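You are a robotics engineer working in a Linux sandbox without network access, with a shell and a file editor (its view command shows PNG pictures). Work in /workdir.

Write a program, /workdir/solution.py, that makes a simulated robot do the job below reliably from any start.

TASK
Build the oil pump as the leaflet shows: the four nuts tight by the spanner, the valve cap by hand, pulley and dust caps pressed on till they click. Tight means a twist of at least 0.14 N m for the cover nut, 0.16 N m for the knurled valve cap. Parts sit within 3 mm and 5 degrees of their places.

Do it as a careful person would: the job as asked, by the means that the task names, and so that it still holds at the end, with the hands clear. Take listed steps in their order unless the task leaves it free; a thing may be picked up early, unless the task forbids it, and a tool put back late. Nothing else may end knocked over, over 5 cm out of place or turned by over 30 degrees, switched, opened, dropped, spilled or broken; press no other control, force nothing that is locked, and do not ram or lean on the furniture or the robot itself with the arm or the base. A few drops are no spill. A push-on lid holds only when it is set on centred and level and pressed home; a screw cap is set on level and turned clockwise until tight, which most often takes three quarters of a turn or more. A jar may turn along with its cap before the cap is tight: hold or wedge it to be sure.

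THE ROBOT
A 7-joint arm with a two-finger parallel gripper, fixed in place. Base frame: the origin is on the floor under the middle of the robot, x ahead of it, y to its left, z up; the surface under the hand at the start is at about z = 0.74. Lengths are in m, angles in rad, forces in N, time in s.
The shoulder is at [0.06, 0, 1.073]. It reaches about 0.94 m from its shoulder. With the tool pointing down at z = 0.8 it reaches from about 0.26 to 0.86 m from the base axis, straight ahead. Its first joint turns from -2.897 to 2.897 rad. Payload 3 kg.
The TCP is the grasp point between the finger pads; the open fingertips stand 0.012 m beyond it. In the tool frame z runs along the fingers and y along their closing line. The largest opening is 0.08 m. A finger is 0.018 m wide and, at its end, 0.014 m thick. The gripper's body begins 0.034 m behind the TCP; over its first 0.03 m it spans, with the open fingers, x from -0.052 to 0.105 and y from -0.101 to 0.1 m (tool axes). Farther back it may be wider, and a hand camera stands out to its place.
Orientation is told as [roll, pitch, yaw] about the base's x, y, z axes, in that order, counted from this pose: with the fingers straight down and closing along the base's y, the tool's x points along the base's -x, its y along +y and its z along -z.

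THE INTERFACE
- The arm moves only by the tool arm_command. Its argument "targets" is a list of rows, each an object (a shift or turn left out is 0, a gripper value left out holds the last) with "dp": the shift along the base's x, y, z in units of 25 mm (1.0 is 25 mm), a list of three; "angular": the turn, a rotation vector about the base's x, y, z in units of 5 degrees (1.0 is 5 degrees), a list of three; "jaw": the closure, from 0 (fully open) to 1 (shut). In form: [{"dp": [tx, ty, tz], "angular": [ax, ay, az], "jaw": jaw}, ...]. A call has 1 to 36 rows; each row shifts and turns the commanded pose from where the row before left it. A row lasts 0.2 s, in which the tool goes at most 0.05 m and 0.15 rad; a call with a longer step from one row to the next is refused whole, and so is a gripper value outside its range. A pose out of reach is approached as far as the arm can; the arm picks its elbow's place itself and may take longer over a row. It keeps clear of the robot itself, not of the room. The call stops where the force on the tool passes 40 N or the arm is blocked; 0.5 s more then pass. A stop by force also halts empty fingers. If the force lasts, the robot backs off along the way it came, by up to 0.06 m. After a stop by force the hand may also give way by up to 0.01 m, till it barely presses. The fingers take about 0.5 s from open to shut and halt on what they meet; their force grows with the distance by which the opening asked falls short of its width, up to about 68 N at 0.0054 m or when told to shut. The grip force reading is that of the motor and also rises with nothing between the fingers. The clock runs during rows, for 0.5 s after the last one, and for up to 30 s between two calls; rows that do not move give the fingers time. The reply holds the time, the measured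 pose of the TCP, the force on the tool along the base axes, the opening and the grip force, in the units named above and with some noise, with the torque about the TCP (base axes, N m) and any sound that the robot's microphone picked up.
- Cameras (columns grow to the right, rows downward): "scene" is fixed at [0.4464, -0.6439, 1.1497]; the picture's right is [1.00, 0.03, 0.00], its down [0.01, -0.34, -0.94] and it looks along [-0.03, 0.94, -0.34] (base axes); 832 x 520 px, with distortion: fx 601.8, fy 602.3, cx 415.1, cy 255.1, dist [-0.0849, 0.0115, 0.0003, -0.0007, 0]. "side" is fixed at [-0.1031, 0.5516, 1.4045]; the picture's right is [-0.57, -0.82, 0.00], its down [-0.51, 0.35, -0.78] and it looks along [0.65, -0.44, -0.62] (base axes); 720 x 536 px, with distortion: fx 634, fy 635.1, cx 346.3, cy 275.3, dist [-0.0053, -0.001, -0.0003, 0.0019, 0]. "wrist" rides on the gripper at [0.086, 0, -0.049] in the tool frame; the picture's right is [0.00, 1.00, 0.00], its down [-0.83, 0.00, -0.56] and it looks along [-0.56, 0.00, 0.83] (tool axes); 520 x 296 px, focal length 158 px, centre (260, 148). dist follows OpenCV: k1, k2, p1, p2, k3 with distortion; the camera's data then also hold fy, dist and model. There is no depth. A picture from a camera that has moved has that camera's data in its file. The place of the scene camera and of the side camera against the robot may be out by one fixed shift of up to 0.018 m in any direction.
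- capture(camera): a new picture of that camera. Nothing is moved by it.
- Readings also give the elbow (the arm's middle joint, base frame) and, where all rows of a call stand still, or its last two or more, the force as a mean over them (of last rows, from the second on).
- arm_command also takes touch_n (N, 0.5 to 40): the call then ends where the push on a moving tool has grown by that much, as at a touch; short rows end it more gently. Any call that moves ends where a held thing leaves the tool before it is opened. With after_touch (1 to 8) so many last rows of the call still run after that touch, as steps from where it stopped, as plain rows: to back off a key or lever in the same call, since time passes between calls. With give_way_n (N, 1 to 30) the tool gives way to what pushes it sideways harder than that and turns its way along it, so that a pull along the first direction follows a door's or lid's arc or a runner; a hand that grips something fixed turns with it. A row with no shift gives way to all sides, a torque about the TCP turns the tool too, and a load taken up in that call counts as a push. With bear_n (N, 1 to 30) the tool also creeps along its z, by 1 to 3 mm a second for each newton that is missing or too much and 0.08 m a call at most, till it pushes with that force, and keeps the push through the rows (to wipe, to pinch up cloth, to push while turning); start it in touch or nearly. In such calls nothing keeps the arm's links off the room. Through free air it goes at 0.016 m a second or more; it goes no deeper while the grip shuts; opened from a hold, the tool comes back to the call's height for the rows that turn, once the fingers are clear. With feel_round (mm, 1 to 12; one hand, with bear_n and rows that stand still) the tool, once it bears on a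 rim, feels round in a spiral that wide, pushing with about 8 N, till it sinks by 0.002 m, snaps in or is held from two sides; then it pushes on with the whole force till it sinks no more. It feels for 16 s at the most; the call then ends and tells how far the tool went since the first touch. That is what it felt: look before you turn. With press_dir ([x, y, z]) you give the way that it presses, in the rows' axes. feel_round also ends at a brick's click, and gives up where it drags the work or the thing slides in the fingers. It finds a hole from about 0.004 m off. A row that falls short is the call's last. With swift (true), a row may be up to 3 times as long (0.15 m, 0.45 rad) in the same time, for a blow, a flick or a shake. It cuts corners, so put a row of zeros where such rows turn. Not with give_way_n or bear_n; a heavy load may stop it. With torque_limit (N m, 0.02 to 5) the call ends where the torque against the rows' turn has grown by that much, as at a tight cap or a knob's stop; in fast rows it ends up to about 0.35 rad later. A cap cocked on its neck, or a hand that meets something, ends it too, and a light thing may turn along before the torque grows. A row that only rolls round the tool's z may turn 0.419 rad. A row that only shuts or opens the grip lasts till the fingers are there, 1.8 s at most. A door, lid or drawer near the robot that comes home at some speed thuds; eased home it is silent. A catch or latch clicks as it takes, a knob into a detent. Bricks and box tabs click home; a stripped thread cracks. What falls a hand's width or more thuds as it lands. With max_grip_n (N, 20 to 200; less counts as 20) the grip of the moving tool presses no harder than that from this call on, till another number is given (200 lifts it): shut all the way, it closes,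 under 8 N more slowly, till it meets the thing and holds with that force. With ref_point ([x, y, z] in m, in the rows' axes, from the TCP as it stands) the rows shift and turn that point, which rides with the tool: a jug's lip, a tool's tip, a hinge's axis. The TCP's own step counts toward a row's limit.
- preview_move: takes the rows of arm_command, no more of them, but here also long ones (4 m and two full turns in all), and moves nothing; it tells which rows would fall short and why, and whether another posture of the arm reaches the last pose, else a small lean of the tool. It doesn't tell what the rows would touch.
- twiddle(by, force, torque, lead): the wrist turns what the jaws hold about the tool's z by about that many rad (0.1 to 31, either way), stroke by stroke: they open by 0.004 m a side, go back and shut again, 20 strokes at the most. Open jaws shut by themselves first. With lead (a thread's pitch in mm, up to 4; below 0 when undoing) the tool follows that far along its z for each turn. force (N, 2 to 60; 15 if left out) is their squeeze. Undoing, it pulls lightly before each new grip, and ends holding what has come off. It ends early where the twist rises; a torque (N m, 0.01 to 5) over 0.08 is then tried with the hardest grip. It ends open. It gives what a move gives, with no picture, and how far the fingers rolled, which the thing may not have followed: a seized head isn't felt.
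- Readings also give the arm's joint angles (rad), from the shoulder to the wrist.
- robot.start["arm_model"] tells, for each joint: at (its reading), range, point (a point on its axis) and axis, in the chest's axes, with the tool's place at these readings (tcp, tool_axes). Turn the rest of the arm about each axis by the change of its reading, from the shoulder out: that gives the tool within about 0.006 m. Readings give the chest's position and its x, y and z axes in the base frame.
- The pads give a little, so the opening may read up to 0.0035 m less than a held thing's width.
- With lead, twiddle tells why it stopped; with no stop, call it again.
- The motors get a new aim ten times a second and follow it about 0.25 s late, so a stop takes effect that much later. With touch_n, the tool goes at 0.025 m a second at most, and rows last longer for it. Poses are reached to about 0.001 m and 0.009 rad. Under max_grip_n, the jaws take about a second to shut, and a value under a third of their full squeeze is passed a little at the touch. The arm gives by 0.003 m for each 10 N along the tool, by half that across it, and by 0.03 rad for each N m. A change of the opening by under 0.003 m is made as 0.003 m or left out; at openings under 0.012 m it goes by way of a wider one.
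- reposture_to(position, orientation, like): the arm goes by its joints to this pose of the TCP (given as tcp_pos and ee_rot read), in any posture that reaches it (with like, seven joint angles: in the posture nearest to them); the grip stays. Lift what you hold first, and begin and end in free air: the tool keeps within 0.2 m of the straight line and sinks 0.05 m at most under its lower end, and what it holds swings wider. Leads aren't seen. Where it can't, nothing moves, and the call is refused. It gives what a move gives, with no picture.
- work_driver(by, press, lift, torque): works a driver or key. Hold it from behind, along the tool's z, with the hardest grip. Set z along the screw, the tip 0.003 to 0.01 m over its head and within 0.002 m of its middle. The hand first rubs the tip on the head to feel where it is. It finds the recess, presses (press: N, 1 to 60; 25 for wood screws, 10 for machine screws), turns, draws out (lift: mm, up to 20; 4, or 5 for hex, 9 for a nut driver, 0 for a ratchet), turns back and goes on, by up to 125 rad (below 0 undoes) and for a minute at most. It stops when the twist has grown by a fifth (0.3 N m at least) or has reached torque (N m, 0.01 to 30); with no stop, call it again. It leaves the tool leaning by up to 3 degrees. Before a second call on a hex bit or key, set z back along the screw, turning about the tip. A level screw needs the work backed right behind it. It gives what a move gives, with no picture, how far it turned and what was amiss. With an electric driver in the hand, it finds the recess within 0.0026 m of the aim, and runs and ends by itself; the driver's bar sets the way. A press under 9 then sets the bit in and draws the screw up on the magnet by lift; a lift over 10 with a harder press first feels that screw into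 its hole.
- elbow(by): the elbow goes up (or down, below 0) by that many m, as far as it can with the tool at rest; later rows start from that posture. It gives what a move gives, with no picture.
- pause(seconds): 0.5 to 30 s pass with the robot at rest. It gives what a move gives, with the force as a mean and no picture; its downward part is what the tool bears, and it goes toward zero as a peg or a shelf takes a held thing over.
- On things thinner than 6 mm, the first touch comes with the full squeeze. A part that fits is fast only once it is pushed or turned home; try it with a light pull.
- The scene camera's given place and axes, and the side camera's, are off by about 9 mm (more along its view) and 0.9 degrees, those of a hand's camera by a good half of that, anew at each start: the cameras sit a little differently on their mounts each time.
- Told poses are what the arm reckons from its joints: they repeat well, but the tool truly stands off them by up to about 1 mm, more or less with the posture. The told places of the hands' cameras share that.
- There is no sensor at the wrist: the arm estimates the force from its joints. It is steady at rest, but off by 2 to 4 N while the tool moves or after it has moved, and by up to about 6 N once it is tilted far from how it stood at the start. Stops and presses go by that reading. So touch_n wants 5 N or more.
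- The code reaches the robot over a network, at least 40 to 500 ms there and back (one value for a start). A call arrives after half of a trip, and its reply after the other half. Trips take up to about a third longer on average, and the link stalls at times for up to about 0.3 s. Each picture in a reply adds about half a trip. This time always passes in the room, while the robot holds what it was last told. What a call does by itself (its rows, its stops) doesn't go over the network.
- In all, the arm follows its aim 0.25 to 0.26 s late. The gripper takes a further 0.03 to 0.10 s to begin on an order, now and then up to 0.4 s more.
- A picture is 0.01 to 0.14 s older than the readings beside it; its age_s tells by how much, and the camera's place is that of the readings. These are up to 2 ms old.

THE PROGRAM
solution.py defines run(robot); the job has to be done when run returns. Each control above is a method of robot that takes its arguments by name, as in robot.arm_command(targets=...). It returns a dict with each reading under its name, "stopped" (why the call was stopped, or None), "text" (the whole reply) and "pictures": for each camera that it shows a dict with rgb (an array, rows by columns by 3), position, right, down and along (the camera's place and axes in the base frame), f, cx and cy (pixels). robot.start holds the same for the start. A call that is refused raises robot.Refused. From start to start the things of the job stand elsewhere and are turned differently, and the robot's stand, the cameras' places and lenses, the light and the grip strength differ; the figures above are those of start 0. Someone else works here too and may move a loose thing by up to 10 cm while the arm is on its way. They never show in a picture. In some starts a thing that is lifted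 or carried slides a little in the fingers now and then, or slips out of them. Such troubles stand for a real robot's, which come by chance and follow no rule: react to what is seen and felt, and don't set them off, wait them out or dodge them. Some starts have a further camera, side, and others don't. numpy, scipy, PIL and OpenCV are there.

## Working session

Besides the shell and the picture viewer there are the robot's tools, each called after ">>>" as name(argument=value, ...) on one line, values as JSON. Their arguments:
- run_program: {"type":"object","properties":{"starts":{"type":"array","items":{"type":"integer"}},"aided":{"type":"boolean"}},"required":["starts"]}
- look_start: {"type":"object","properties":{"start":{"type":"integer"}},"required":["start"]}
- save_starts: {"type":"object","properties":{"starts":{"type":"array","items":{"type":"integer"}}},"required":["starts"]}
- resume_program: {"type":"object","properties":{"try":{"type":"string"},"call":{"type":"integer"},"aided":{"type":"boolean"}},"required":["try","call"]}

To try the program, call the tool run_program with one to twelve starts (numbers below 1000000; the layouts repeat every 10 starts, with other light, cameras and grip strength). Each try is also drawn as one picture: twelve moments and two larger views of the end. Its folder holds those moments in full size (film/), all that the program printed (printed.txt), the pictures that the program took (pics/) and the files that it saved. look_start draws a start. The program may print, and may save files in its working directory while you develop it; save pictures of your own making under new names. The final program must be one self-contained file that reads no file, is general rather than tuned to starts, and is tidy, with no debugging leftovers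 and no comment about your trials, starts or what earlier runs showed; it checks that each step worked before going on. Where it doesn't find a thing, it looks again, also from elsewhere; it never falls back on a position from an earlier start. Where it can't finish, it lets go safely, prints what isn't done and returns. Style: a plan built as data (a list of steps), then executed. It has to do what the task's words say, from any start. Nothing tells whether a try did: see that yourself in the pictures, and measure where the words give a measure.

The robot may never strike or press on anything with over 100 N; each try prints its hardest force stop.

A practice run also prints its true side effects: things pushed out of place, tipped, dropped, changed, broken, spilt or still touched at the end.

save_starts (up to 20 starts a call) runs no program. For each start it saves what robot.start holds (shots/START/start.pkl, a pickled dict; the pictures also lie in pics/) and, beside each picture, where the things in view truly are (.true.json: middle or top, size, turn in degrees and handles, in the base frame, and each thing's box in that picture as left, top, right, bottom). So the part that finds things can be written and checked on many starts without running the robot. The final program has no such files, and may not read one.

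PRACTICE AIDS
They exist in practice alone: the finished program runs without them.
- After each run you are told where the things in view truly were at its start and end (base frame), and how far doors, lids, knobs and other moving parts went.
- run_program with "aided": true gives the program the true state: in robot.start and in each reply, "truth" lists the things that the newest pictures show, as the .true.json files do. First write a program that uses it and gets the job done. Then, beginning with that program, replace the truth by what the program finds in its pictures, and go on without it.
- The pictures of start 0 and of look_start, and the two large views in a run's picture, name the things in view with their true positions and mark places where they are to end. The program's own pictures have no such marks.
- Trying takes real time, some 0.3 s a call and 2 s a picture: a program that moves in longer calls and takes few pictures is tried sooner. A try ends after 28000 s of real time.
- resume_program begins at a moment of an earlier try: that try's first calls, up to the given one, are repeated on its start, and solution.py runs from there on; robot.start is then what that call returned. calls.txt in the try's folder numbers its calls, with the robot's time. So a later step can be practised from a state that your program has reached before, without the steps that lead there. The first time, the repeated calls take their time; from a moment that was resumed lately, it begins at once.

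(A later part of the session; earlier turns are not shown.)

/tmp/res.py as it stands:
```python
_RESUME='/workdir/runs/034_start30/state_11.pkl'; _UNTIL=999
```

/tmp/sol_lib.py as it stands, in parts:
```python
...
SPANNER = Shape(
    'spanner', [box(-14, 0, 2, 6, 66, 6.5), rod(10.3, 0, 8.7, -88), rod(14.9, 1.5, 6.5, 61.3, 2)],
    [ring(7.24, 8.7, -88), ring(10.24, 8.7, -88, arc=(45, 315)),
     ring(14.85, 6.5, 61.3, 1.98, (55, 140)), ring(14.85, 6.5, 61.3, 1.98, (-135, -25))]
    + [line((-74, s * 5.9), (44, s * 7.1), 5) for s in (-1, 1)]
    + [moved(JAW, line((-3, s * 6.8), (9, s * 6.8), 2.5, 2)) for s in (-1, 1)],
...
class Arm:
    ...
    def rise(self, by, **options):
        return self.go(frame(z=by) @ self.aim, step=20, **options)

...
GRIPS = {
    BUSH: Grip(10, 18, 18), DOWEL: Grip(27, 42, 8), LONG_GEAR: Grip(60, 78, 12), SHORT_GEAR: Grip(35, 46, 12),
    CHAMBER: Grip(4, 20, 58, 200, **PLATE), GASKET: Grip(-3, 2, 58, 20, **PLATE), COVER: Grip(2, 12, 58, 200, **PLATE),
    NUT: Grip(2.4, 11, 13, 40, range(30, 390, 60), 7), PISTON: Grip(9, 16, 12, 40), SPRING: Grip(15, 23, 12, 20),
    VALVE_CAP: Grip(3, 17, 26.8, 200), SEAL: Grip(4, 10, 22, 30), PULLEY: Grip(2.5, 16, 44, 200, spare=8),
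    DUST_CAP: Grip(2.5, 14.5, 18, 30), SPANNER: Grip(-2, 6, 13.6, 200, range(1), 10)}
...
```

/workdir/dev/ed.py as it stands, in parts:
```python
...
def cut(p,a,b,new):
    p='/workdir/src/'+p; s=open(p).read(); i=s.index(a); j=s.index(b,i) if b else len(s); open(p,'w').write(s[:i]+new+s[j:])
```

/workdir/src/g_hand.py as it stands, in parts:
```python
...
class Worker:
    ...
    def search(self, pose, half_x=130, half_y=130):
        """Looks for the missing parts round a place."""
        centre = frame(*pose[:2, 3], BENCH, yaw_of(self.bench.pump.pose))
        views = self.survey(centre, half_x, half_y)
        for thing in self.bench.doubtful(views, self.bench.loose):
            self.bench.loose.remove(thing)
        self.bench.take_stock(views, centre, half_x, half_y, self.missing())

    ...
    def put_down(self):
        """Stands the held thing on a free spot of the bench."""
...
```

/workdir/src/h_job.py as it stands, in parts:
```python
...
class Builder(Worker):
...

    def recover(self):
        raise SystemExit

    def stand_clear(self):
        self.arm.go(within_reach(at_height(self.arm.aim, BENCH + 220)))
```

```bash
cd /workdir && cat dev/rec.py dev/build.sh dev/resume.sh dev/log.sh dev/ed.py dev/lib.py; ls; ls runs 2>/dev/null | tail -5
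```

```text
# ---- dev recorder
import pickle as _pk, time as _tm, traceback as _tb, sys as _sys
_RESUME=None; _UNTIL=999
_dbg=open('dbg.txt','w',buffering=1)
def _say(*a): print(f'[{_rec.n} t{_rec.t:.0f}]',*a,file=_dbg)
_print=print
def print(*a,**k):
    _print(*a,**k)
    if not k: _say('PRINT',*a)
class _Rec:
    def __init__(s, robot):
        s._r=robot; s.start=robot.start; s.Refused=robot.Refused; s.log=[('start',{},s._slim(robot.start))]; s.n=0; s.t=0; s.truth=[]
    def _slim(s,r):
        d={k:v for k,v in r.items() if k not in('pictures','arm_model')}
        p=(r.get('pictures') or {}).get('wrist')
        if p: d['png']=cv2.imencode('.png',p['rgb'])[1]; d['lens']={k:p[k] for k in('f','cx','cy')}
        return d
    def __getattr__(s,name):
        f=getattr(s._r,name)
        def g(**k):
            r=f(**k); s.log.append((name,k,s._slim(r))); s.n+=1; s.t=r.get('t',s.t)
            if name=='capture': s.truth=r.get('truth') or []
            if r.get('stopped') or r.get('heard') or any(q.startswith('out of') for q in r):
                _say('   stop:',(r.get('stopped') or '').replace('the force on the tool changed by as much as was asked','touch').split('; the comm')[0][:150],r.get('heard') or '',[q for q in r if q.startswith('out of')] or '','z%.1f'%(r['tcp_pos'][2]*1000-740),r['contact_force'],'w%.1f'%(r['gripper_width']*1000))
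            return r
        return g
def _f(T):
    w=Rotation.from_matrix((frame(yaw=-yaw_of(T))@T)[:3,:3]).as_rotvec(degrees=True)
    return f'({T[0,3]:.1f},{T[1,3]:.1f},{T[2,3]:.1f}|{np.degrees(yaw_of(T)):.1f}'+(f'|{w[0]:.1f},{w[1]:.1f})' if abs(w).max()>.2 else ')')
def _true(t):
    L=[u for u in _rec.truth if t.shape.name.split()[0] in u['name'] and t.shape.name.split()[-1] in u['name']]
    if not L: return ''
    u=min(L,key=lambda u:np.linalg.norm(np.array(u['centre'])*1000-t.middle))
    return f"true-seen {(np.array(u['centre'])*1000-t.middle).round(1).tolist()} dyaw {np.degrees(wrap(rad(u['yaw'])-yaw_of(t.pose),t.shape.period or 1e-9)):.1f} tilt {u['tilt']}"
def _wrap(cls,name,after):
    f=getattr(cls,name)
    def g(s,*a,**k):
        r=None
        try:
            r=f(s,*a,**k); return r
        finally:
            try: after(s,r,*a,**k)
            except Exception as e: _say('dbg',name,repr(e))
    setattr(cls,name,g)
_P=lambda s,T:_f(inverse(s.bench.pump.pose)@T)
_SH={v.name:v for v in list(globals().values()) if isinstance(v,Shape)}
class _Pk(_pk.Pickler):
    def persistent_id(s,o):
        if isinstance(o,Shape): return o.name
    def reducer_override(s,o):
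        return NotImplemented
def _plain(o):
    if isinstance(o,Thing): return ('Thing',o.shape.name,o.pose,o.score)
    if isinstance(o,list): return [_plain(x) for x in o]
    return o
def _unplain(o):
    if isinstance(o,tuple) and o and isinstance(o[0],str) and o[0]=='Thing': return Thing(_SH[o[1]],o[2],o[3])
    if isinstance(o,list): return [_unplain(x) for x in o]
    return o
def _state(b):
    return dict(mount=b.eye.mount,white=b.eye.white,aim=b.arm.aim,bench={k:_plain(v) for k,v in vars(b.bench).items()},
                own={k:_plain(v) for k,v in vars(b).items() if k not in('robot','arm','eye','bench','plan')})
_carry=carry_out; _k=[0]
def carry_out(b,step):
    k=_k[0]; _k[0]+=1
    if _RESUME:
        S=_pk.load(open(_RESUME,'rb'))
        if k<S['k']: return True
        if k==S['k']:
            b.eye.mount=S['mount']; b.eye.white=S['white']; b.arm.aim=S['aim']; b.bench=Bench(None); _rec.n=S['n']
            for q,v in S['bench'].items(): setattr(b.bench,q,_unplain(v))
            b.bench.pump=b.bench.fixed[0]
            for q,v in S['own'].items(): setattr(b,q,_unplain(v))
    if k>=_UNTIL: raise SystemExit
    if b.bench: _pk.dump(dict(_state(b),k=k,n=_rec.n),open(f'state_{k}.pkl','wb'))
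    _say(f'== {k} {step.name} {step.place} cpu {_tm.process_time():.0f}')
    return _carry(b,step)
_run=run
def run(robot):
    global _rec
    _rec=_Rec(robot); t0=_tm.time()
    try: _run(_rec)
    except SystemExit: pass
    except Exception: print(_tb.format_exc()[-700:])
    finally: _pk.dump(_rec.log,open('rec.pkl','wb')); _say('end real',round(_tm.time()-t0))
_wrap(Worker,'look_round',lambda s,r,*a:_say('pump',_f(s.bench.pump.pose),'mount',(s.eye.mount-MOUNT)[:3,3].round(1),'missing',[q.name for q in s.missing()],'worst',min((round(t.score,2),t.shape.name) for t in s.bench.loose)))
_wrap(Worker,'search',lambda s,r,*a:_say('searched',_P(s,a[0]),'missing',[q.name for q in s.missing()]))
_wrap(Worker,'find',lambda s,r,*a:_say('found',_P(s,r[0].pose),f'{r[0].score:.2f}',_true(r[0])))
_wrap(Worker,'take',lambda s,r,t,*a:_say('took',_P(s,t.pose),f'{t.score:.2f}',_true(t),'hand',_P(s,s.arm.pose),'hold',_f(s.hold),f'w{s.arm.width:.1f}'))
_wrap(Worker,'check_hold',lambda s,r,*a:_say('hold seen',_f(inverse(s.hold)@inverse(s.arm.pose)@r.pose),f'{r.score:.2f}',_true(r),f'w{s.arm.width:.1f}'))
_wrap(Builder,'lower',lambda s,r,*a,**k:_say('lowered',r,_P(s,s.arm.pose@s.hold),s.arm.force))
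_wrap(Builder,'inspect',lambda s,r,st,t:_say('inspect',_P(s,t.pose),f'{t.score:.2f}',_true(t)))
_wrap(Builder,'window',lambda s,r,*a:_say('window',np.degrees(np.array(r)-yaw_of(s.bench.pump.pose)).round()))
_wrap(Builder,'wind',lambda s,r,*a,**k:_say('wound',r))
_wrap(Builder,'choose_corner',lambda s,r,*a:_say('corner',_P(s,r[0]),np.degrees(r[1]).round(),_true(a[0])))
_wrap(Builder,'twist_on',lambda s,r,*a:_dbg.write(f'{r:.2f} '))

_sg=sound_grasp
def sound_grasp(b,t,st,goal):
    r=_sg(b,t,st,goal); I=inverse(b.pump.pose)
    if b.loose: _say('grasp',r and (_f(I@t.pose@r[0])+' -> '+_f(I@r[1]@r[0])))
    return r
_wrap(Worker,'put_down',lambda s,r:_say('put down',_P(s,s.bench.loose[-1].pose),'hand',_P(s,s.arm.pose)))
#!/bin/bash
cd /workdir; if [ "$1" = final ]; then cat src/*.py > solution.py; else cat src/*.py dev/rec.py $@ > solution.py; fi; python3 -m py_compile solution.py && wc -l solution.py; rm -rf __pycache__
#!/bin/bash
# usage: dev/resume.sh RUN STEP [UNTIL]
cd /workdir; echo "_RESUME='/workdir/runs/$1/state_$2.pkl'; _UNTIL=${3:-999}" > /tmp/res.py; dev/build.sh /tmp/res.py $4
python3 -c "import pickle;print('call',pickle.load(open('runs/$1/state_$2.pkl','rb'))['n'])"
#!/bin/bash
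# usage: dev/log.sh RUN FROMSTEP TOSTEP
awk -v a=$2 -v b=${3:-99} '/\] == /{for(i=1;i<=NF;i++)if($i=="==")k=$(i+1)} k>=a&&k<=b' /workdir/runs/$1/dbg.txt | sed 's/true-seen/Δ/; s/dyaw -\?0.0 //; s/ tilt 0//; s/stopped in //' | cut -c1-${W:-230}
def sub(p,a,b,n=1):
    p='/workdir/src/'+p; s=open(p).read(); assert a in s,(p,a); open(p,'w').write(s.replace(a,b,n))
def cut(p,a,b,new):
    p='/workdir/src/'+p; s=open(p).read(); i=s.index(a); j=s.index(b,i) if b else len(s); open(p,'w').write(s[:i]+new+s[j:])
import sys,glob,pickle,time,json; sys.path.insert(0,'/workdir/dev')
_src=''.join(open(f).read() for f in sorted(glob.glob('/workdir/src/*.py')))
open('/tmp/sol_lib.py','w').write(_src); sys.path.insert(0,'/tmp')
from sol_lib import *
from util import sheet
np.set_printoptions(precision=2,suppress=True,linewidth=200)
def hand_of(r):
    T=np.eye(4); T[:3,:3]=Rotation.from_euler('xyz',r['ee_rot']).as_matrix(); T[:3,3]=np.array(r['tcp_pos'])*1000; return T
def show(view,things,sc=2,crop=None,others=()):
    im=np.clip(view.raw**(1/2.2)*128,0,255).astype(np.uint8); im=cv2.resize(im,None,fx=sc,fy=sc,interpolation=cv2.INTER_CUBIC)
    for t in things:
        P,uv,_=view.edges(t,others)
        for q in (uv+.5)*sc-.5: cv2.circle(im,(int(q[0]*16),int(q[1]*16)),12,(255,0,255),-1,cv2.LINE_AA,4)
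    if crop:
        c=((view.project(carry(things[0].pose,[0,0,things[0].shape.height*.7]))+.5)*sc).astype(int)
        im=cv2.getRectSubPix(im,(crop,crop),(float(c[0]),float(c[1])))
    return im
def fmt(T): return f'({T[0,3]:.1f},{T[1,3]:.1f},{T[2,3]:.1f},{np.degrees(yaw_of(T)):.1f})'
NAMES={'bronze bush':'BUSH','dowel pin':'DOWEL','shaft seal':'SEAL','gear chamber':'CHAMBER','copper gasket':'GASKET','pump cover':'COVER','long-shaft gear':'LONG_GEAR','short-shaft gear':'SHORT_GEAR','valve piston':'PISTON','valve spring':'SPRING','cover nut':'NUT','valve cap':'VALVE_CAP','pulley':'PULLEY','dust cap':'DUST_CAP','spanner':'SPANNER'}
def shape_of(n):
    for k,v in NAMES.items():
        if k in n: return globals()[v]
def views_of(run,eye,first=0):
    L=pickle.load(open(run+'/rec.pkl','rb')); out=[]
    for i,(name,k,r) in enumerate(L):
        if 'tcp_pos' in r: last=r
        if 'png' in r and i>=first and name=='capture':
            v=View(eye,dict(r['lens'],rgb=cv2.imdecode(r['png'],1)),hand_of(last),last['gripper_width']*1000); v.truth=r.get('truth') or []; v.call=i; v.t=last['t']; out.append(v)
    return out
def survey_of(s):
    run=f'runs/031_start{s}'; P,M,n=pickle.load(open(run+'/cal.pkl','rb')); eye=Eye(M)
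    V=views_of(run,eye); T=[]
    for v in V:
        for t in v.truth:
            if not any(t['name']==u['name'] and np.allclose(t['centre'],u['centre'],atol=.003) for u in T): T.append(t)
    return Thing(PUMP,P),eye,[v for v in V if v.call<n],[v for v in V if v.call>=n],T
def thing_of(t):
    sh=shape_of(t['name'])
    if sh is None: return None
    c=np.array(t['centre'])*1000; z=t['foot_top_z'][0]*1000
    if t['tilt']>170: z=t['foot_top_z'][0]*1000
    return Thing(sh,frame(c[0],c[1],z,rad(t['yaw'])))
SH={v.name:v for v in list(globals().values()) if isinstance(v,Shape)}
def world_of(s):
    L,M,W=pickle.load(open(f'/workdir/dev/worlds/world{s}.pkl','rb')); T=[Thing(SH[n],p) for n,p in L]
    b=Builder.__new__(Builder); b.bench=Bench(T[0]); b.bench.fixed=T[:4]; b.bench.loose=T[4:]; b.held=None; b.eye=Eye(M,W); b.plan=PLAN
    return b
def unplain(o):
    if isinstance(o,tuple) and o and isinstance(o[0],str) and o[0]=='Thing': return Thing(SH[o[1]],o[2],o[3])
    if isinstance(o,list): return [unplain(x) for x in o]
    return o
def state_of(run,k):
    S=pickle.load(open(f'runs/{run}/state_{k}.pkl','rb')); b=Builder.__new__(Builder); b.eye=Eye(S['mount'],S['white']); b.bench=Bench(None)
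    for q,v in S['bench'].items(): setattr(b.bench,q,unplain(v))
    b.bench.pump=b.bench.fixed[0]; b.plan=PLAN
    for q,v in S['own'].items(): setattr(b,q,unplain(v))
    L=pickle.load(open(f'runs/{run}/rec.pkl','rb')); n0=min(pickle.load(open(f,'rb'))['n'] for f in glob.glob(f'runs/{run}/state_*.pkl')) if L[0][2]['t']>0 else 0
    return b,{v.call+n0:v for v in views_of('runs/'+run,b.eye)}
def save(ims,cols=2):
    h=max(i.shape[0] for i in ims); w=max(i.shape[1] for i in ims); ims=[np.pad(i,((0,h-i.shape[0]),(0,w-i.shape[1]),(0,0))) for i in ims]
    ims+=[ims[0]*0]*(-len(ims)%cols)
    cv2.imwrite('/workdir/v/a.png',np.vstack([np.hstack(ims[i:i+cols]) for i in range(0,len(ims),cols)])[...,::-1])
dev
pics
runs
shots
solution.py
src
start0
v
031_start19
032_start30
033_start30
034_start30
035_start30
```

```bash
cd /workdir && ls runs/035_start30 runs/035_start30/film; dev/log.sh 035_start30 11
```

```text
runs/035_start30:
calls.txt
dbg.txt
film
film.png
pics
printed.txt
rec.pkl
solution.py
state_11.pkl
state_12.pkl
state_13.pkl

runs/035_start30/film:
00_74s.png
01_100s.png
02_122s.png
03_157s.png
04_186s.png
05_242s.png
06_285s.png
07_351s.png
08_413s.png
09_512s.png
10_600s.png
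11_723s.png
[276 t0] == 11 run down a nut (42, 19) cpu 0
[280 t405] found (155.3,-86.6,-0.1|9.7) 1.20 Δ [0.1, 0.1, -0.5] dyaw -2.7
[280 t405] grasp (155.3,-86.7,14.3|159.7) -> (42.0,19.0,95.6|165.0)
[287 t415] took (155.4,-86.9,-0.1|7.9) 1.17 Δ [0.4, 0.2, -0.5] dyaw -0.9 hand (155.2,-87.2,29.8|157.9|-0.4,0.1) hold (-0.9,0.0,-14.3|-150.0) w12.3
[289 t418] hold seen (-0.2,0.1,0.1|-0.0|-0.4,-0.7) 1.25 Δ [0.9, 0.2, 0.6] dyaw 0.2 tilt 1 w12.3
[294 t425]    stop: row 7: touch   z95.4 [-0.1, -0.1, 1.4] w12.3
[296 t429]    stop: row 3: touch   z95.2 [1.1, 0.7, 1.8] w12.3
[299 t432] window [262. 169.]
[299 t432] window [298.  -2.]
[338 t511] wound None
[342 t514] inspect (42.0,19.0,74.4|-165.1) 1.16 Δ [0.3, -0.1, 0.2] dyaw 1.1
[342 t514] == 12 run down a nut (-42, -19) cpu 1
[344 t517] found (243.6,-78.8,14.1|5.2) 1.22 Δ [0.3, 0.5, -0.5] dyaw -0.2
[344 t517] grasp (243.6,-78.8,28.5|155.2) -> (-42.0,-19.0,95.6|-120.0)
[352 t529] took (243.5,-78.9,14.1|5.8) 1.25 Δ [0.4, 0.4, -0.5] dyaw -0.8 hand (243.3,-79.5,43.9|155.9|0.1,-0.3) hold (0.1,0.0,-14.2|-150.0) w12.3
[354 t533] hold seen (-0.1,0.1,0.1|-0.0|-0.4,-0.7) 1.31 Δ [-0.0, 0.0, -0.7] dyaw 0.1 w12.3
[356 t536]    stop: row 7: touch   z95.6 [1.5, 0.6, 1.4] w12.3
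[358 t540]    stop: row 3: touch   z95.4 [0.5, 0.3, -0.2] w12.3
[361 t543] window [256. 175.]
[361 t543] window [256. 175.]
[464 t700] wound None
[468 t705] inspect (-42.0,-19.0,74.4|-89.6) 1.12 Δ [0.3, -0.1, 0.0] dyaw -0.3
[468 t705] == 13 run down a nut (-42, 19) cpu 1
[470 t708] found (290.5,-24.1,14.3|6.1) 1.25 Δ [0.6, 0.4, -0.5] dyaw -1.1
[470 t708] grasp (290.5,-24.1,28.7|156.1) -> (-42.0,19.0,95.6|165.0)
[479 t721] took (290.4,-24.2,14.3|5.5) 1.21 Δ [0.7, 0.3, -0.5] dyaw -0.5 hand (290.0,-24.2,44.1|155.5|0.2,0.1) hold (-0.2,0.0,-14.7|-150.0) w12.3
[480 t723]    stop: row 7: the held thing left the tool thud  z133.9 [0.2, 0.5, 1.3] w0.0
[480 t723] PRINT run down a nut: the arm was stopped on its way: row 7: the held thing left the tool; the commanded pose is now the measured one
[480 t723] end real 203
```

```bash
cd /workdir && cat > /tmp/e.py <<'EOF'
import sys; sys.path.insert(0,'/workdir/dev')
from ed import *
cut('h_job.py',"    def recover(self):","    def stand_clear",'''    def recover(self):
        """Gets the hand empty and clear after a trouble, and looks for what it has lost."""
        arm, thing = self.arm, self.held
        if thing and arm.width > GRIPS[thing.shape].width - 3.5:
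            if thing.shape is not SPANNER:
                self.put_down()
            return
        self.held = None
        arm.rise(30)
        if thing:
            self.search(arm.pose)

''')
EOF
python3 /tmp/e.py; dev/resume.sh 035_start30 13
```

```text
1526 solution.py
call 468
```

>>> resume_program(try="035_start30", call=468, aided=true)

```text
start 30: the program ran to its end; ended at 1027 s after 210 calls; force stops 0; side effects: pump spanner is still touched; picture: runs/036_start30/film.png
truly, at the start (base frame, m): bronze bush middle [0.61, 0.187, 0.749], turned 179.0 degrees; dowel pin middle [0.356, -0.103, 0.765], turned -85.0 degrees; bronze bush middle [0.646, 0.154, 0.749], turned -109.0 degrees; dowel pin middle [0.361, -0.155, 0.765], turned -85.0 degrees; shaft seal middle [0.582, -0.002, 0.745], turned -87.0 degrees; gear chamber middle [0.353, 0.446, 0.764], turned -96.0 degrees; copper gasket middle [0.452, 0.436, 0.767], turned -96.0 degrees; pump cover middle [0.557, 0.426, 0.764], turned -96.0 degrees; long-shaft gear middle [0.404, 0.104, 0.779], turned -151.0 degrees; short-shaft gear middle [0.325, 0.126, 0.763], turned 132.0 degrees; valve piston middle [0.359, 0.238, 0.748], turned -173.0 degrees; valve spring middle [0.51, -0.141, 0.765], turned -85.0 degrees; cover nut middle [0.406, -0.099, 0.759], turned -85.0 degrees; cover nut middle [0.411, -0.15, 0.759], turned -85.0 degrees; cover nut middle [0.462, 0.058, 0.755], turned 43.0 degrees; cover nut middle [0.46, -0.146, 0.759], turned -85.0 degrees
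truly, at the end (base frame, m): shaft seal middle [0.582, -0.002, 0.745], turned -87.0 degrees; gear chamber middle [0.485, 0.143, 0.79], turned -90.0 degrees; copper gasket middle [0.485, 0.144, 0.801], turned -90.0 degrees; pump cover middle [0.485, 0.144, 0.812], turned -90.0 degrees; long-shaft gear middle [0.404, 0.104, 0.779], turned -151.0 degrees; short-shaft gear middle [0.325, 0.126, 0.763], turned 132.0 degrees; valve piston middle [0.359, 0.238, 0.748], turned -173.0 degrees; valve spring middle [0.51, -0.142, 0.765], turned -85.0 degrees; cover nut middle [0.406, 0.0, 0.746], turned -164.0 degrees; cover nut middle [0.466, 0.102, 0.82], turned 75.0 degrees; cover nut middle [0.504, 0.102, 0.82], turned -134.0 degrees; cover nut middle [0.504, 0.186, 0.82], turned 165.0 degrees; knurled valve cap middle [0.56, -0.142, 0.762], turned -85.0 degrees; drive pulley middle [0.491, 0.322, 0.762], turned -96.0 degrees; dust cap middle [0.646, 0.01, 0.747], turned 29.0 degrees; dust cap middle [0.613, -0.132, 0.761], turned -85.0 degrees
the nut has left its place
tighten a nut: the spanner has no room at the nut
tighten a nut: the spanner has no room at the nut
tighten a nut: the spanner has no room at the nut
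tighten a nut: the spanner has no room at the nut
tighten a nut: the spanner has no room at the nut
not done: tighten a nut, tighten a nut, tighten a nut, tighten a nut, put the spanner back, set in the piston, set in the spring, screw on the valve cap, set in the shaft seal, press on the pulley, press on a dust cap, press on a dust cap
```

```bash
cd /workdir && dev/log.sh 036_start30 13
```

```text
[468 t0] == 13 run down a nut (-42, 19) cpu 0
[470 t710] PRINT the nut has left its place
[482 t722] searched (289.6,-24.1,14.3|9.6) missing []
[484 t725] found (290.4,-24.1,14.3|4.0) 1.15 Δ [0.6, 0.3, -0.5] dyaw 1.0
[484 t725] grasp (290.4,-24.1,28.7|94.0) -> (-42.0,19.0,95.6|165.0)
[491 t734] took (290.5,-24.1,14.3|4.5) 1.06 Δ [0.6, 0.3, -0.5] dyaw 0.6 hand (290.1,-23.8,44.0|94.5) hold (-0.3,0.0,-14.3|-90.0) w12.3
[493 t738] hold seen (0.0,0.2,0.0|0.0|-1.3,-0.0) 1.28 Δ [0.4, -0.1, 0.2] dyaw 1.1 w12.3
[498 t745]    stop: row 7: touch   z95.3 [0.1, -0.5, 2.2] w12.3
[500 t748]    stop: row 4: touch   z95.2 [1.7, -0.7, 1.8] w12.3
[503 t751] window [185. 104.]
[503 t751] window [185. 104.]
[603 t897] wound None
[607 t900] inspect (-42.0,19.0,74.4|-164.4) 1.13 Δ [0.3, -0.1, 0.1] dyaw -0.6
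[607 t900] == 14 run down a nut (42, -19) cpu 2
[609 t904] found (295.2,-74.0,14.1|6.5) 1.24 Δ [0.4, 0.0, -0.5] dyaw -1.4
[609 t904] grasp (295.2,-73.9,28.5|156.5) -> (42.0,-19.0,95.6|135.0)
[616 t915] took (295.2,-73.9,14.1|6.5) 1.22 Δ [0.4, -0.0, -0.5] dyaw -1.5 hand (294.8,-74.2,44.0|156.7|-0.0,-0.2) hold (0.0,0.0,-14.1|-150.0) w12.3
[618 t918] hold seen (-0.1,0.1,0.3|0.0|-0.6,-1.1) 1.20 Δ [0.3, -0.5, 0.3] dyaw -0.1 w12.3
[620 t921]    stop: row 7: touch   z94.9 [1.0, 0.7, 0.9] w12.3
[622 t925]    stop: row 4: touch   z94.8 [-1.2, -1.1, -0.2] w12.3
[625 t928] window [191. 101.]
[625 t928] window [299.  -1.]
[662 t1005] wound None
[666 t1009] inspect (42.0,-19.0,74.4|-134.2) 1.17 Δ [0.3, -0.1, 0.1] dyaw -0.7
[666 t1009] == 15 take the spanner (0, 0) cpu 2
[668 t1012] found (375.1,20.9,24.5|94.6) 1.00 
[677 t1024] took (375.3,21.0,24.5|94.8) 1.05  hand (375.8,21.1,50.4|94.8|0.3,-0.0) hold (0.2,0.0,-9.5|-0.0) w13.0
[677 t1024] == 16 tighten a nut (42, 19) cpu 2
[677 t1024] dbg choose_corner TypeError("'NoneType' object is not subscriptable")
[677 t1024] PRINT tighten a nut: the spanner has no room at the nut
[677 t1024] dbg choose_corner TypeError("'NoneType' object is not subscriptable")
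[677 t1024] PRINT tighten a nut: the spanner has no room at the nut
[677 t1024] dbg choose_corner TypeError("'NoneType' object is not subscriptable")
[677 t1024] PRINT tighten a nut: the spanner has no room at the nut
[677 t1024] dbg choose_corner TypeError("'NoneType' object is not subscriptable")
[677 t1024] PRINT tighten a nut: the spanner has no room at the nut
[677 t1024] dbg choose_corner TypeError("'NoneType' object is not subscriptable")
[677 t1024] PRINT tighten a nut: the spanner has no room at the nut
[677 t1024] PRINT not done: tighten a nut, tighten a nut, tighten a nut, tighten a nut, put the spanner back, set in the piston, set in the spring, screw on the valve cap, set in the shaft seal, press on the pulley, press on a dus
[678 t1027] end real 281
```

View /workdir/runs/036_start30/film.png

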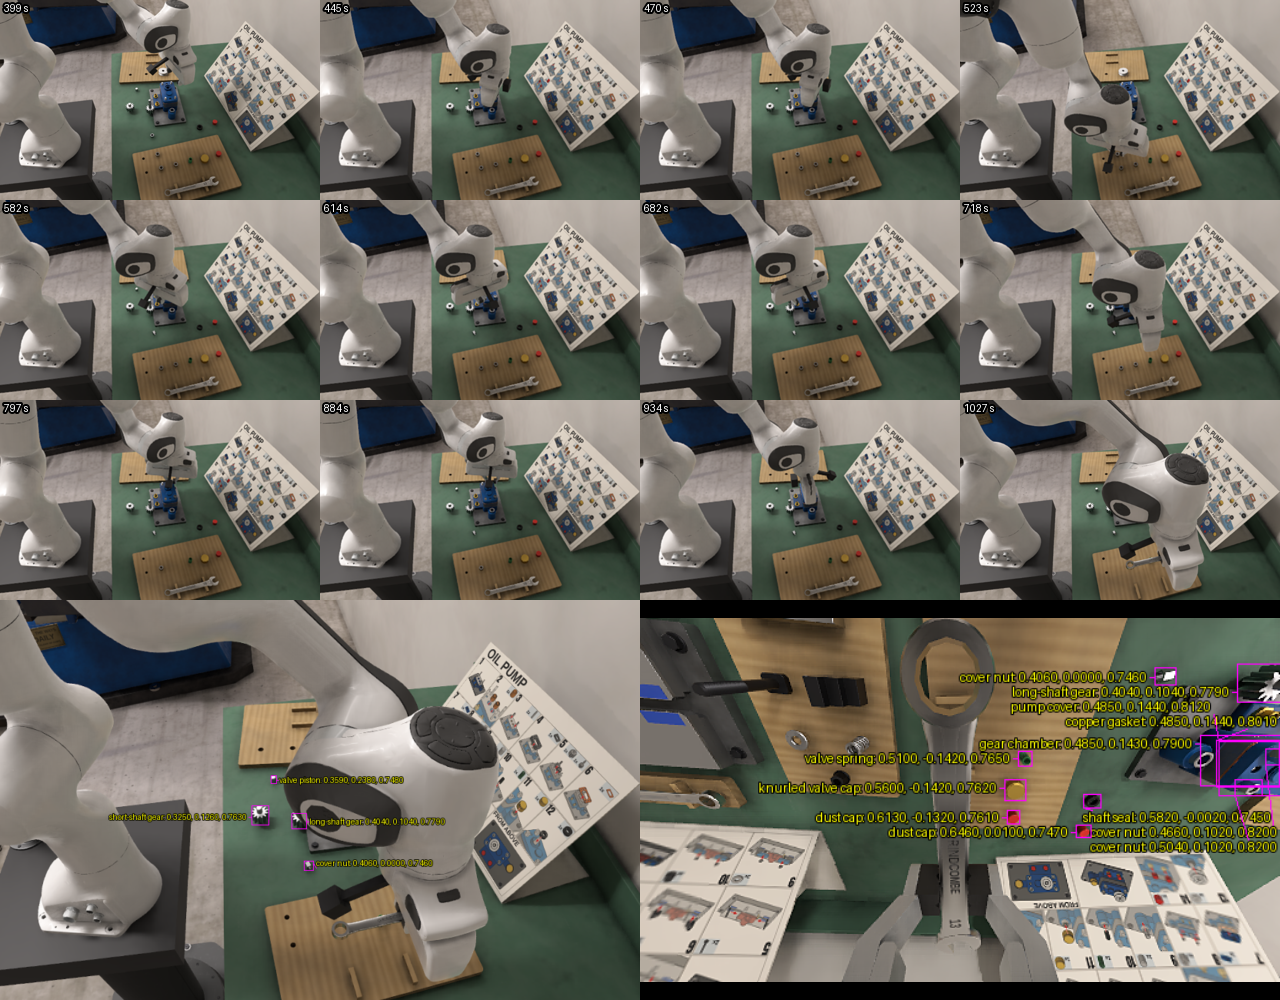

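View /workdir/runs/035_start30/film.png

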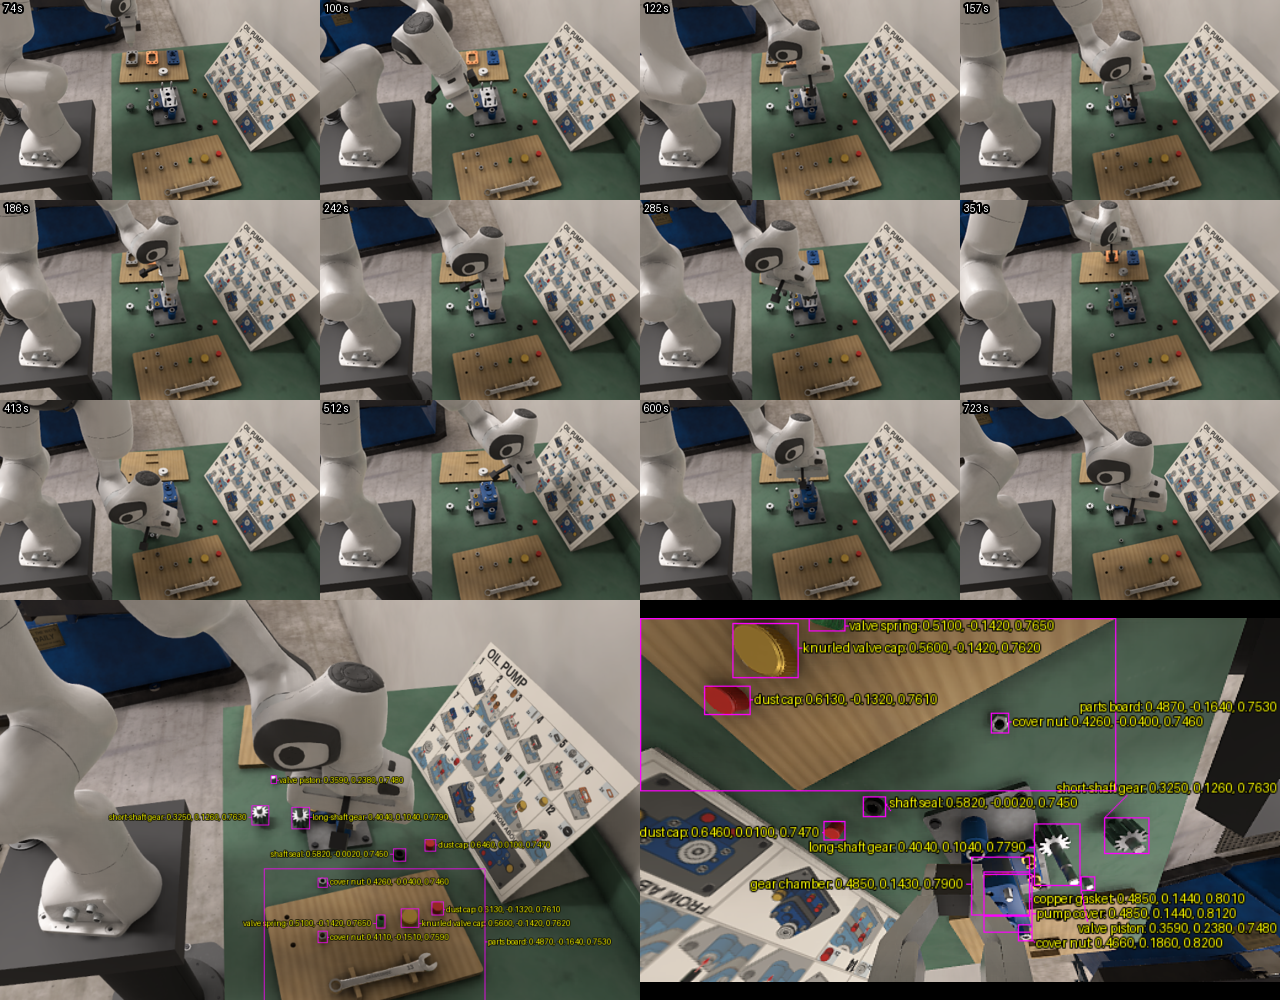

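```bash
cd /workdir && dev/log.sh 034_start30 0 | cut -c1-200 | head -60; ls runs/033_start30 runs/034_start30; head -5 runs/036_start30/calls.txt; wc -l runs/03[3-6]*/calls.txt
```

```text
[66 t0] == 1 move parts out of the corners of the pump (0, 0) cpu 0
[75 t91] took (86.1,-23.1,10.0|13.1) 0.77 Δ [0.5, -0.1, -0.5] dyaw -0.1 hand (86.2,-26.3,43.7|95.4|0.0,-20.1) hold (-3.2,-0.0,-17.5|-82.5|-19.8,2.6) w12.1
[79 t98] put down (155.5,-88.0,-0.1|15.0) hand (156.4,-91.0,33.7|97.6|-0.2,-20.0)
[79 t98] == 2 set in a bush (-15, 0) cpu 3
[83 t111] found (-43.0,124.9,0.3|0.0) 1.11 Δ [0.5, -0.1, 0.0]
[83 t111] grasp (-43.0,124.9,24.8|150.0) -> (-15.0,0.0,55.5|-180.0)
[90 t120] took (-43.1,125.0,0.3|0.0) 1.08 Δ [0.4, -0.2, 0.0] hand (-43.3,125.0,40.9|149.9) hold (0.3,0.0,-24.4|-150.0) w16.6
[92 t123] hold seen (0.0,-0.0,0.6|-0.0|-0.9,-1.6) 0.93 Δ [0.4, -0.2, -1.1] w16.6
[94 t126] lowered True (-14.8,0.0,30.9|30.0|0.3,-0.0) [-0.2  0.   0.9]
[100 t134] inspect (-15.0,0.0,22.0|30.0) 1.09 Δ [0.4, -0.1, -0.0]
[100 t134] == 3 set in a bush (15, 0) cpu 3
[104 t141] found (-10.1,161.1,0.4|0.0) 1.15 Δ [0.4, -0.2, 0.0]
[104 t141] grasp (-10.1,161.1,24.9|120.0) -> (15.0,0.0,55.5|180.0)
[111 t149] took (-9.9,161.0,0.4|0.0) 0.95 Δ [0.4, -0.0, 0.0] hand (-10.3,160.9,40.9|119.9) hold (0.2,0.0,-24.8|-120.0) w16.3
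[113 t153] hold seen (0.1,-0.2,0.8|0.0|-1.4,-0.8) 0.48 Δ [0.5, -0.2, -0.7] tilt 1 w16.3
[115 t156] lowered True (15.1,0.1,31.3|60.0|-0.2,0.0) [ 1.4 -0.4  1.6]
[121 t163] inspect (15.0,0.0,22.0|60.0) 1.09 Δ [0.4, -0.1, 0.0]
[121 t163] == 4 set in a dowel (-42, 0) cpu 4
[123 t166] found (247.4,-128.9,3.9|0.0) 1.21 Δ [0.4, 0.2, 0.0]
[123 t166] grasp (247.4,-128.9,42.9|120.0) -> (-42.0,0.0,67.0|90.0)
[130 t176] took (247.4,-128.9,3.9|0.0) 1.19 Δ [0.3, 0.2, 0.0] hand (247.3,-128.8,58.2|120.3|0.3,0.2) hold (-0.3,0.0,-38.3|-120.0) w6.8
[132 t180] hold seen (-0.1,0.2,0.6|0.0|1.6,0.9) 0.18 Δ [1.9, 0.3, -1.5] w6.8
[137 t187]    stop: row 4: touch   z78.0 [0.0, 1.5, 1.5] w6.8
[138 t190]    stop: row 3: it sank and bears again, or is held from two sides   z66.7 [0.3, 0.4, 1.5] w6.8
[138 t190] lowered True (-41.9,-0.2,28.4|-29.8|-0.3,-0.2) [-1.17  0.4   5.57]
[144 t195] inspect (-42.0,0.0,28.0|-29.8) 0.66 Δ [0.4, -0.1, -0.0]
[144 t195] == 5 set in a dowel (42, 0) cpu 4
[146 t198] found (299.2,-124.0,4.0|0.0) 0.99 Δ [0.5, 0.0, 0.0]
[146 t198] grasp (299.2,-124.0,43.0|105.0) -> (42.0,0.0,67.0|90.0)
[155 t211] took (299.3,-124.0,4.0|0.0) 1.09 Δ [0.5, 0.1, 0.0] hand (299.0,-124.4,58.9|104.9) hold (-0.2,0.0,-38.9|-105.0) w6.8
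[157 t214] hold seen (-0.0,0.1,0.6|0.0|1.3,0.3) 0.63 Δ [1.3, 0.0, -0.7] w6.8
[162 t221]    stop: row 4: touch   z77.5 [-0.2, 1.0, 0.5] w6.8
[163 t227]    stop: row 3: it sank and bears again, or is held from two sides   z66.8 [-1.3, 1.1, 1.8] w6.8
[163 t227] lowered True (42.3,-0.0,27.9|-14.9|0.6,0.8) [-0.21  0.32  7.63]
[169 t233] inspect (42.0,0.0,28.0|-14.9) 0.62 Δ [0.4, -0.1, 0.0]
[169 t233] == 6 set on the chamber (0, 0) cpu 4
[171 t236] found (-301.2,-132.4,14.3|174.4) 0.96 Δ [0.8, 0.6, -1.0] dyaw -0.3
[171 t236] grasp (-301.2,-132.4,30.3|174.4) -> (0.0,-0.0,56.0|180.0)
[178 t246] took (-300.9,-132.4,14.3|174.4) 0.92 Δ [0.7, 0.9, -1.0] dyaw -0.4 hand (-300.8,-132.6,46.1|174.5) hold (-0.4,0.0,-16.1|0.0) w57.8
[180 t249] hold seen (0.5,0.0,-1.0|-0.0) 1.04 Δ [0.9, -0.2, 0.1] dyaw 0.1 w57.8
[185 t260]    stop: row 19: touch   z57.3 [0.5, 1.1, -4.8] w57.8
[185 t260] lowered True (-0.2,0.4,41.2|179.9|0.3,-0.2) [ 0.5  1.1 -4.8]
[191 t267] inspect (0.0,-0.0,40.0|179.8) 0.92 Δ [0.4, 0.9, 0.0] dyaw 0.2
[191 t267] == 7 set in the long gear (-15, 0) cpu 4
[193 t268] found (40.3,-80.7,-0.2|-0.6) 0.93 Δ [0.1, 0.2, 0.0] dyaw -0.3
[193 t268] grasp (40.3,-80.7,71.8|149.4) -> (-15.0,0.0,99.0|150.0)
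[200 t278] took (40.3,-80.7,-0.2|-0.7) 0.92 Δ [0.1, 0.2, 0.0] dyaw -0.3 hand (40.3,-81.2,87.5|149.3) hold (0.0,0.0,-72.4|-150.0) w10.7
[202 t280] hold seen (0.0,-0.0,-0.6|-0.0|-0.4,-0.6) 1.05 Δ [0.1, -1.1, 0.9] dyaw -0.2 w10.7
[205 t287] lowered True (-15.4,0.1,27.8|0.2) [ 1.4  0.8 -0.7]
[211 t293] inspect (-15.0,0.0,27.0|-0.2) 1.10 Δ [0.4, -0.1, -0.0] dyaw 0.3
[211 t293] == 8 set in the short gear (15, 0) cpu 4
[213 t296] found (18.4,-160.1,-0.4|12.4) 0.82 Δ [0.5, 0.2, 0.0] dyaw -0.4
[213 t296] grasp (18.4,-160.1,46.6|162.4) -> (15.0,0.0,74.0|165.2)
[220 t307] took (18.4,-160.1,-0.4|12.4) 0.98 Δ [0.5, 0.2, 0.0] dyaw -0.4 hand (17.9,-160.3,62.5|162.6|0.2,0.1) hold (0.4,0.0,-47.0|-150.0) w11.1
[222 t310] hold seen (0.3,-0.1,0.8|0.0|0.2,0.4) 0.21 Δ [0.5, 0.5, -2.5] dyaw -5.1 tilt 1 w10.9
[227 t319] lowered True (15.1,0.4,28.3|15.1|-0.2,-0.3) [-0.8  0.3  4.7]
[233 t327] inspect (15.0,0.0,27.0|9.9) 1.19 Δ [0.4, -0.1, 0.0] dyaw 0.1
[233 t327] == 9 lay on the gasket (0, 0) cpu 5
[237 t335] found (-291.8,-32.6,25.6|174.4) 1.00 Δ [-0.0, 0.0, 0.0] dyaw -0.4
[237 t335] grasp (-291.8,-32.6,36.2|174.4|-0.0,-12.0) -> (-0.0,0.0,72.6|180.0|-0.0,-12.0)
runs/033_start30:
calls.txt
dbg.txt
film
film.png
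pics
printed.txt
rec.pkl
solution.py
state_1.pkl

runs/034_start30:
calls.txt
dbg.txt
film
film.png
pics
printed.txt
rec.pkl
solution.py
state_1.pkl
state_10.pkl
state_11.pkl
state_2.pkl
state_3.pkl
state_4.pkl
state_5.pkl
state_6.pkl
state_7.pkl
state_8.pkl
state_9.pkl
1 2.0 s arm_command
2 2.2 s capture
3 5.3 s arm_command
4 5.5 s capture
5 7.1 s arm_command
   83 runs/033_start30/calls.txt
  295 runs/034_start30/calls.txt
  480 runs/035_start30/calls.txt
  678 runs/036_start30/calls.txt
 1536 total
```

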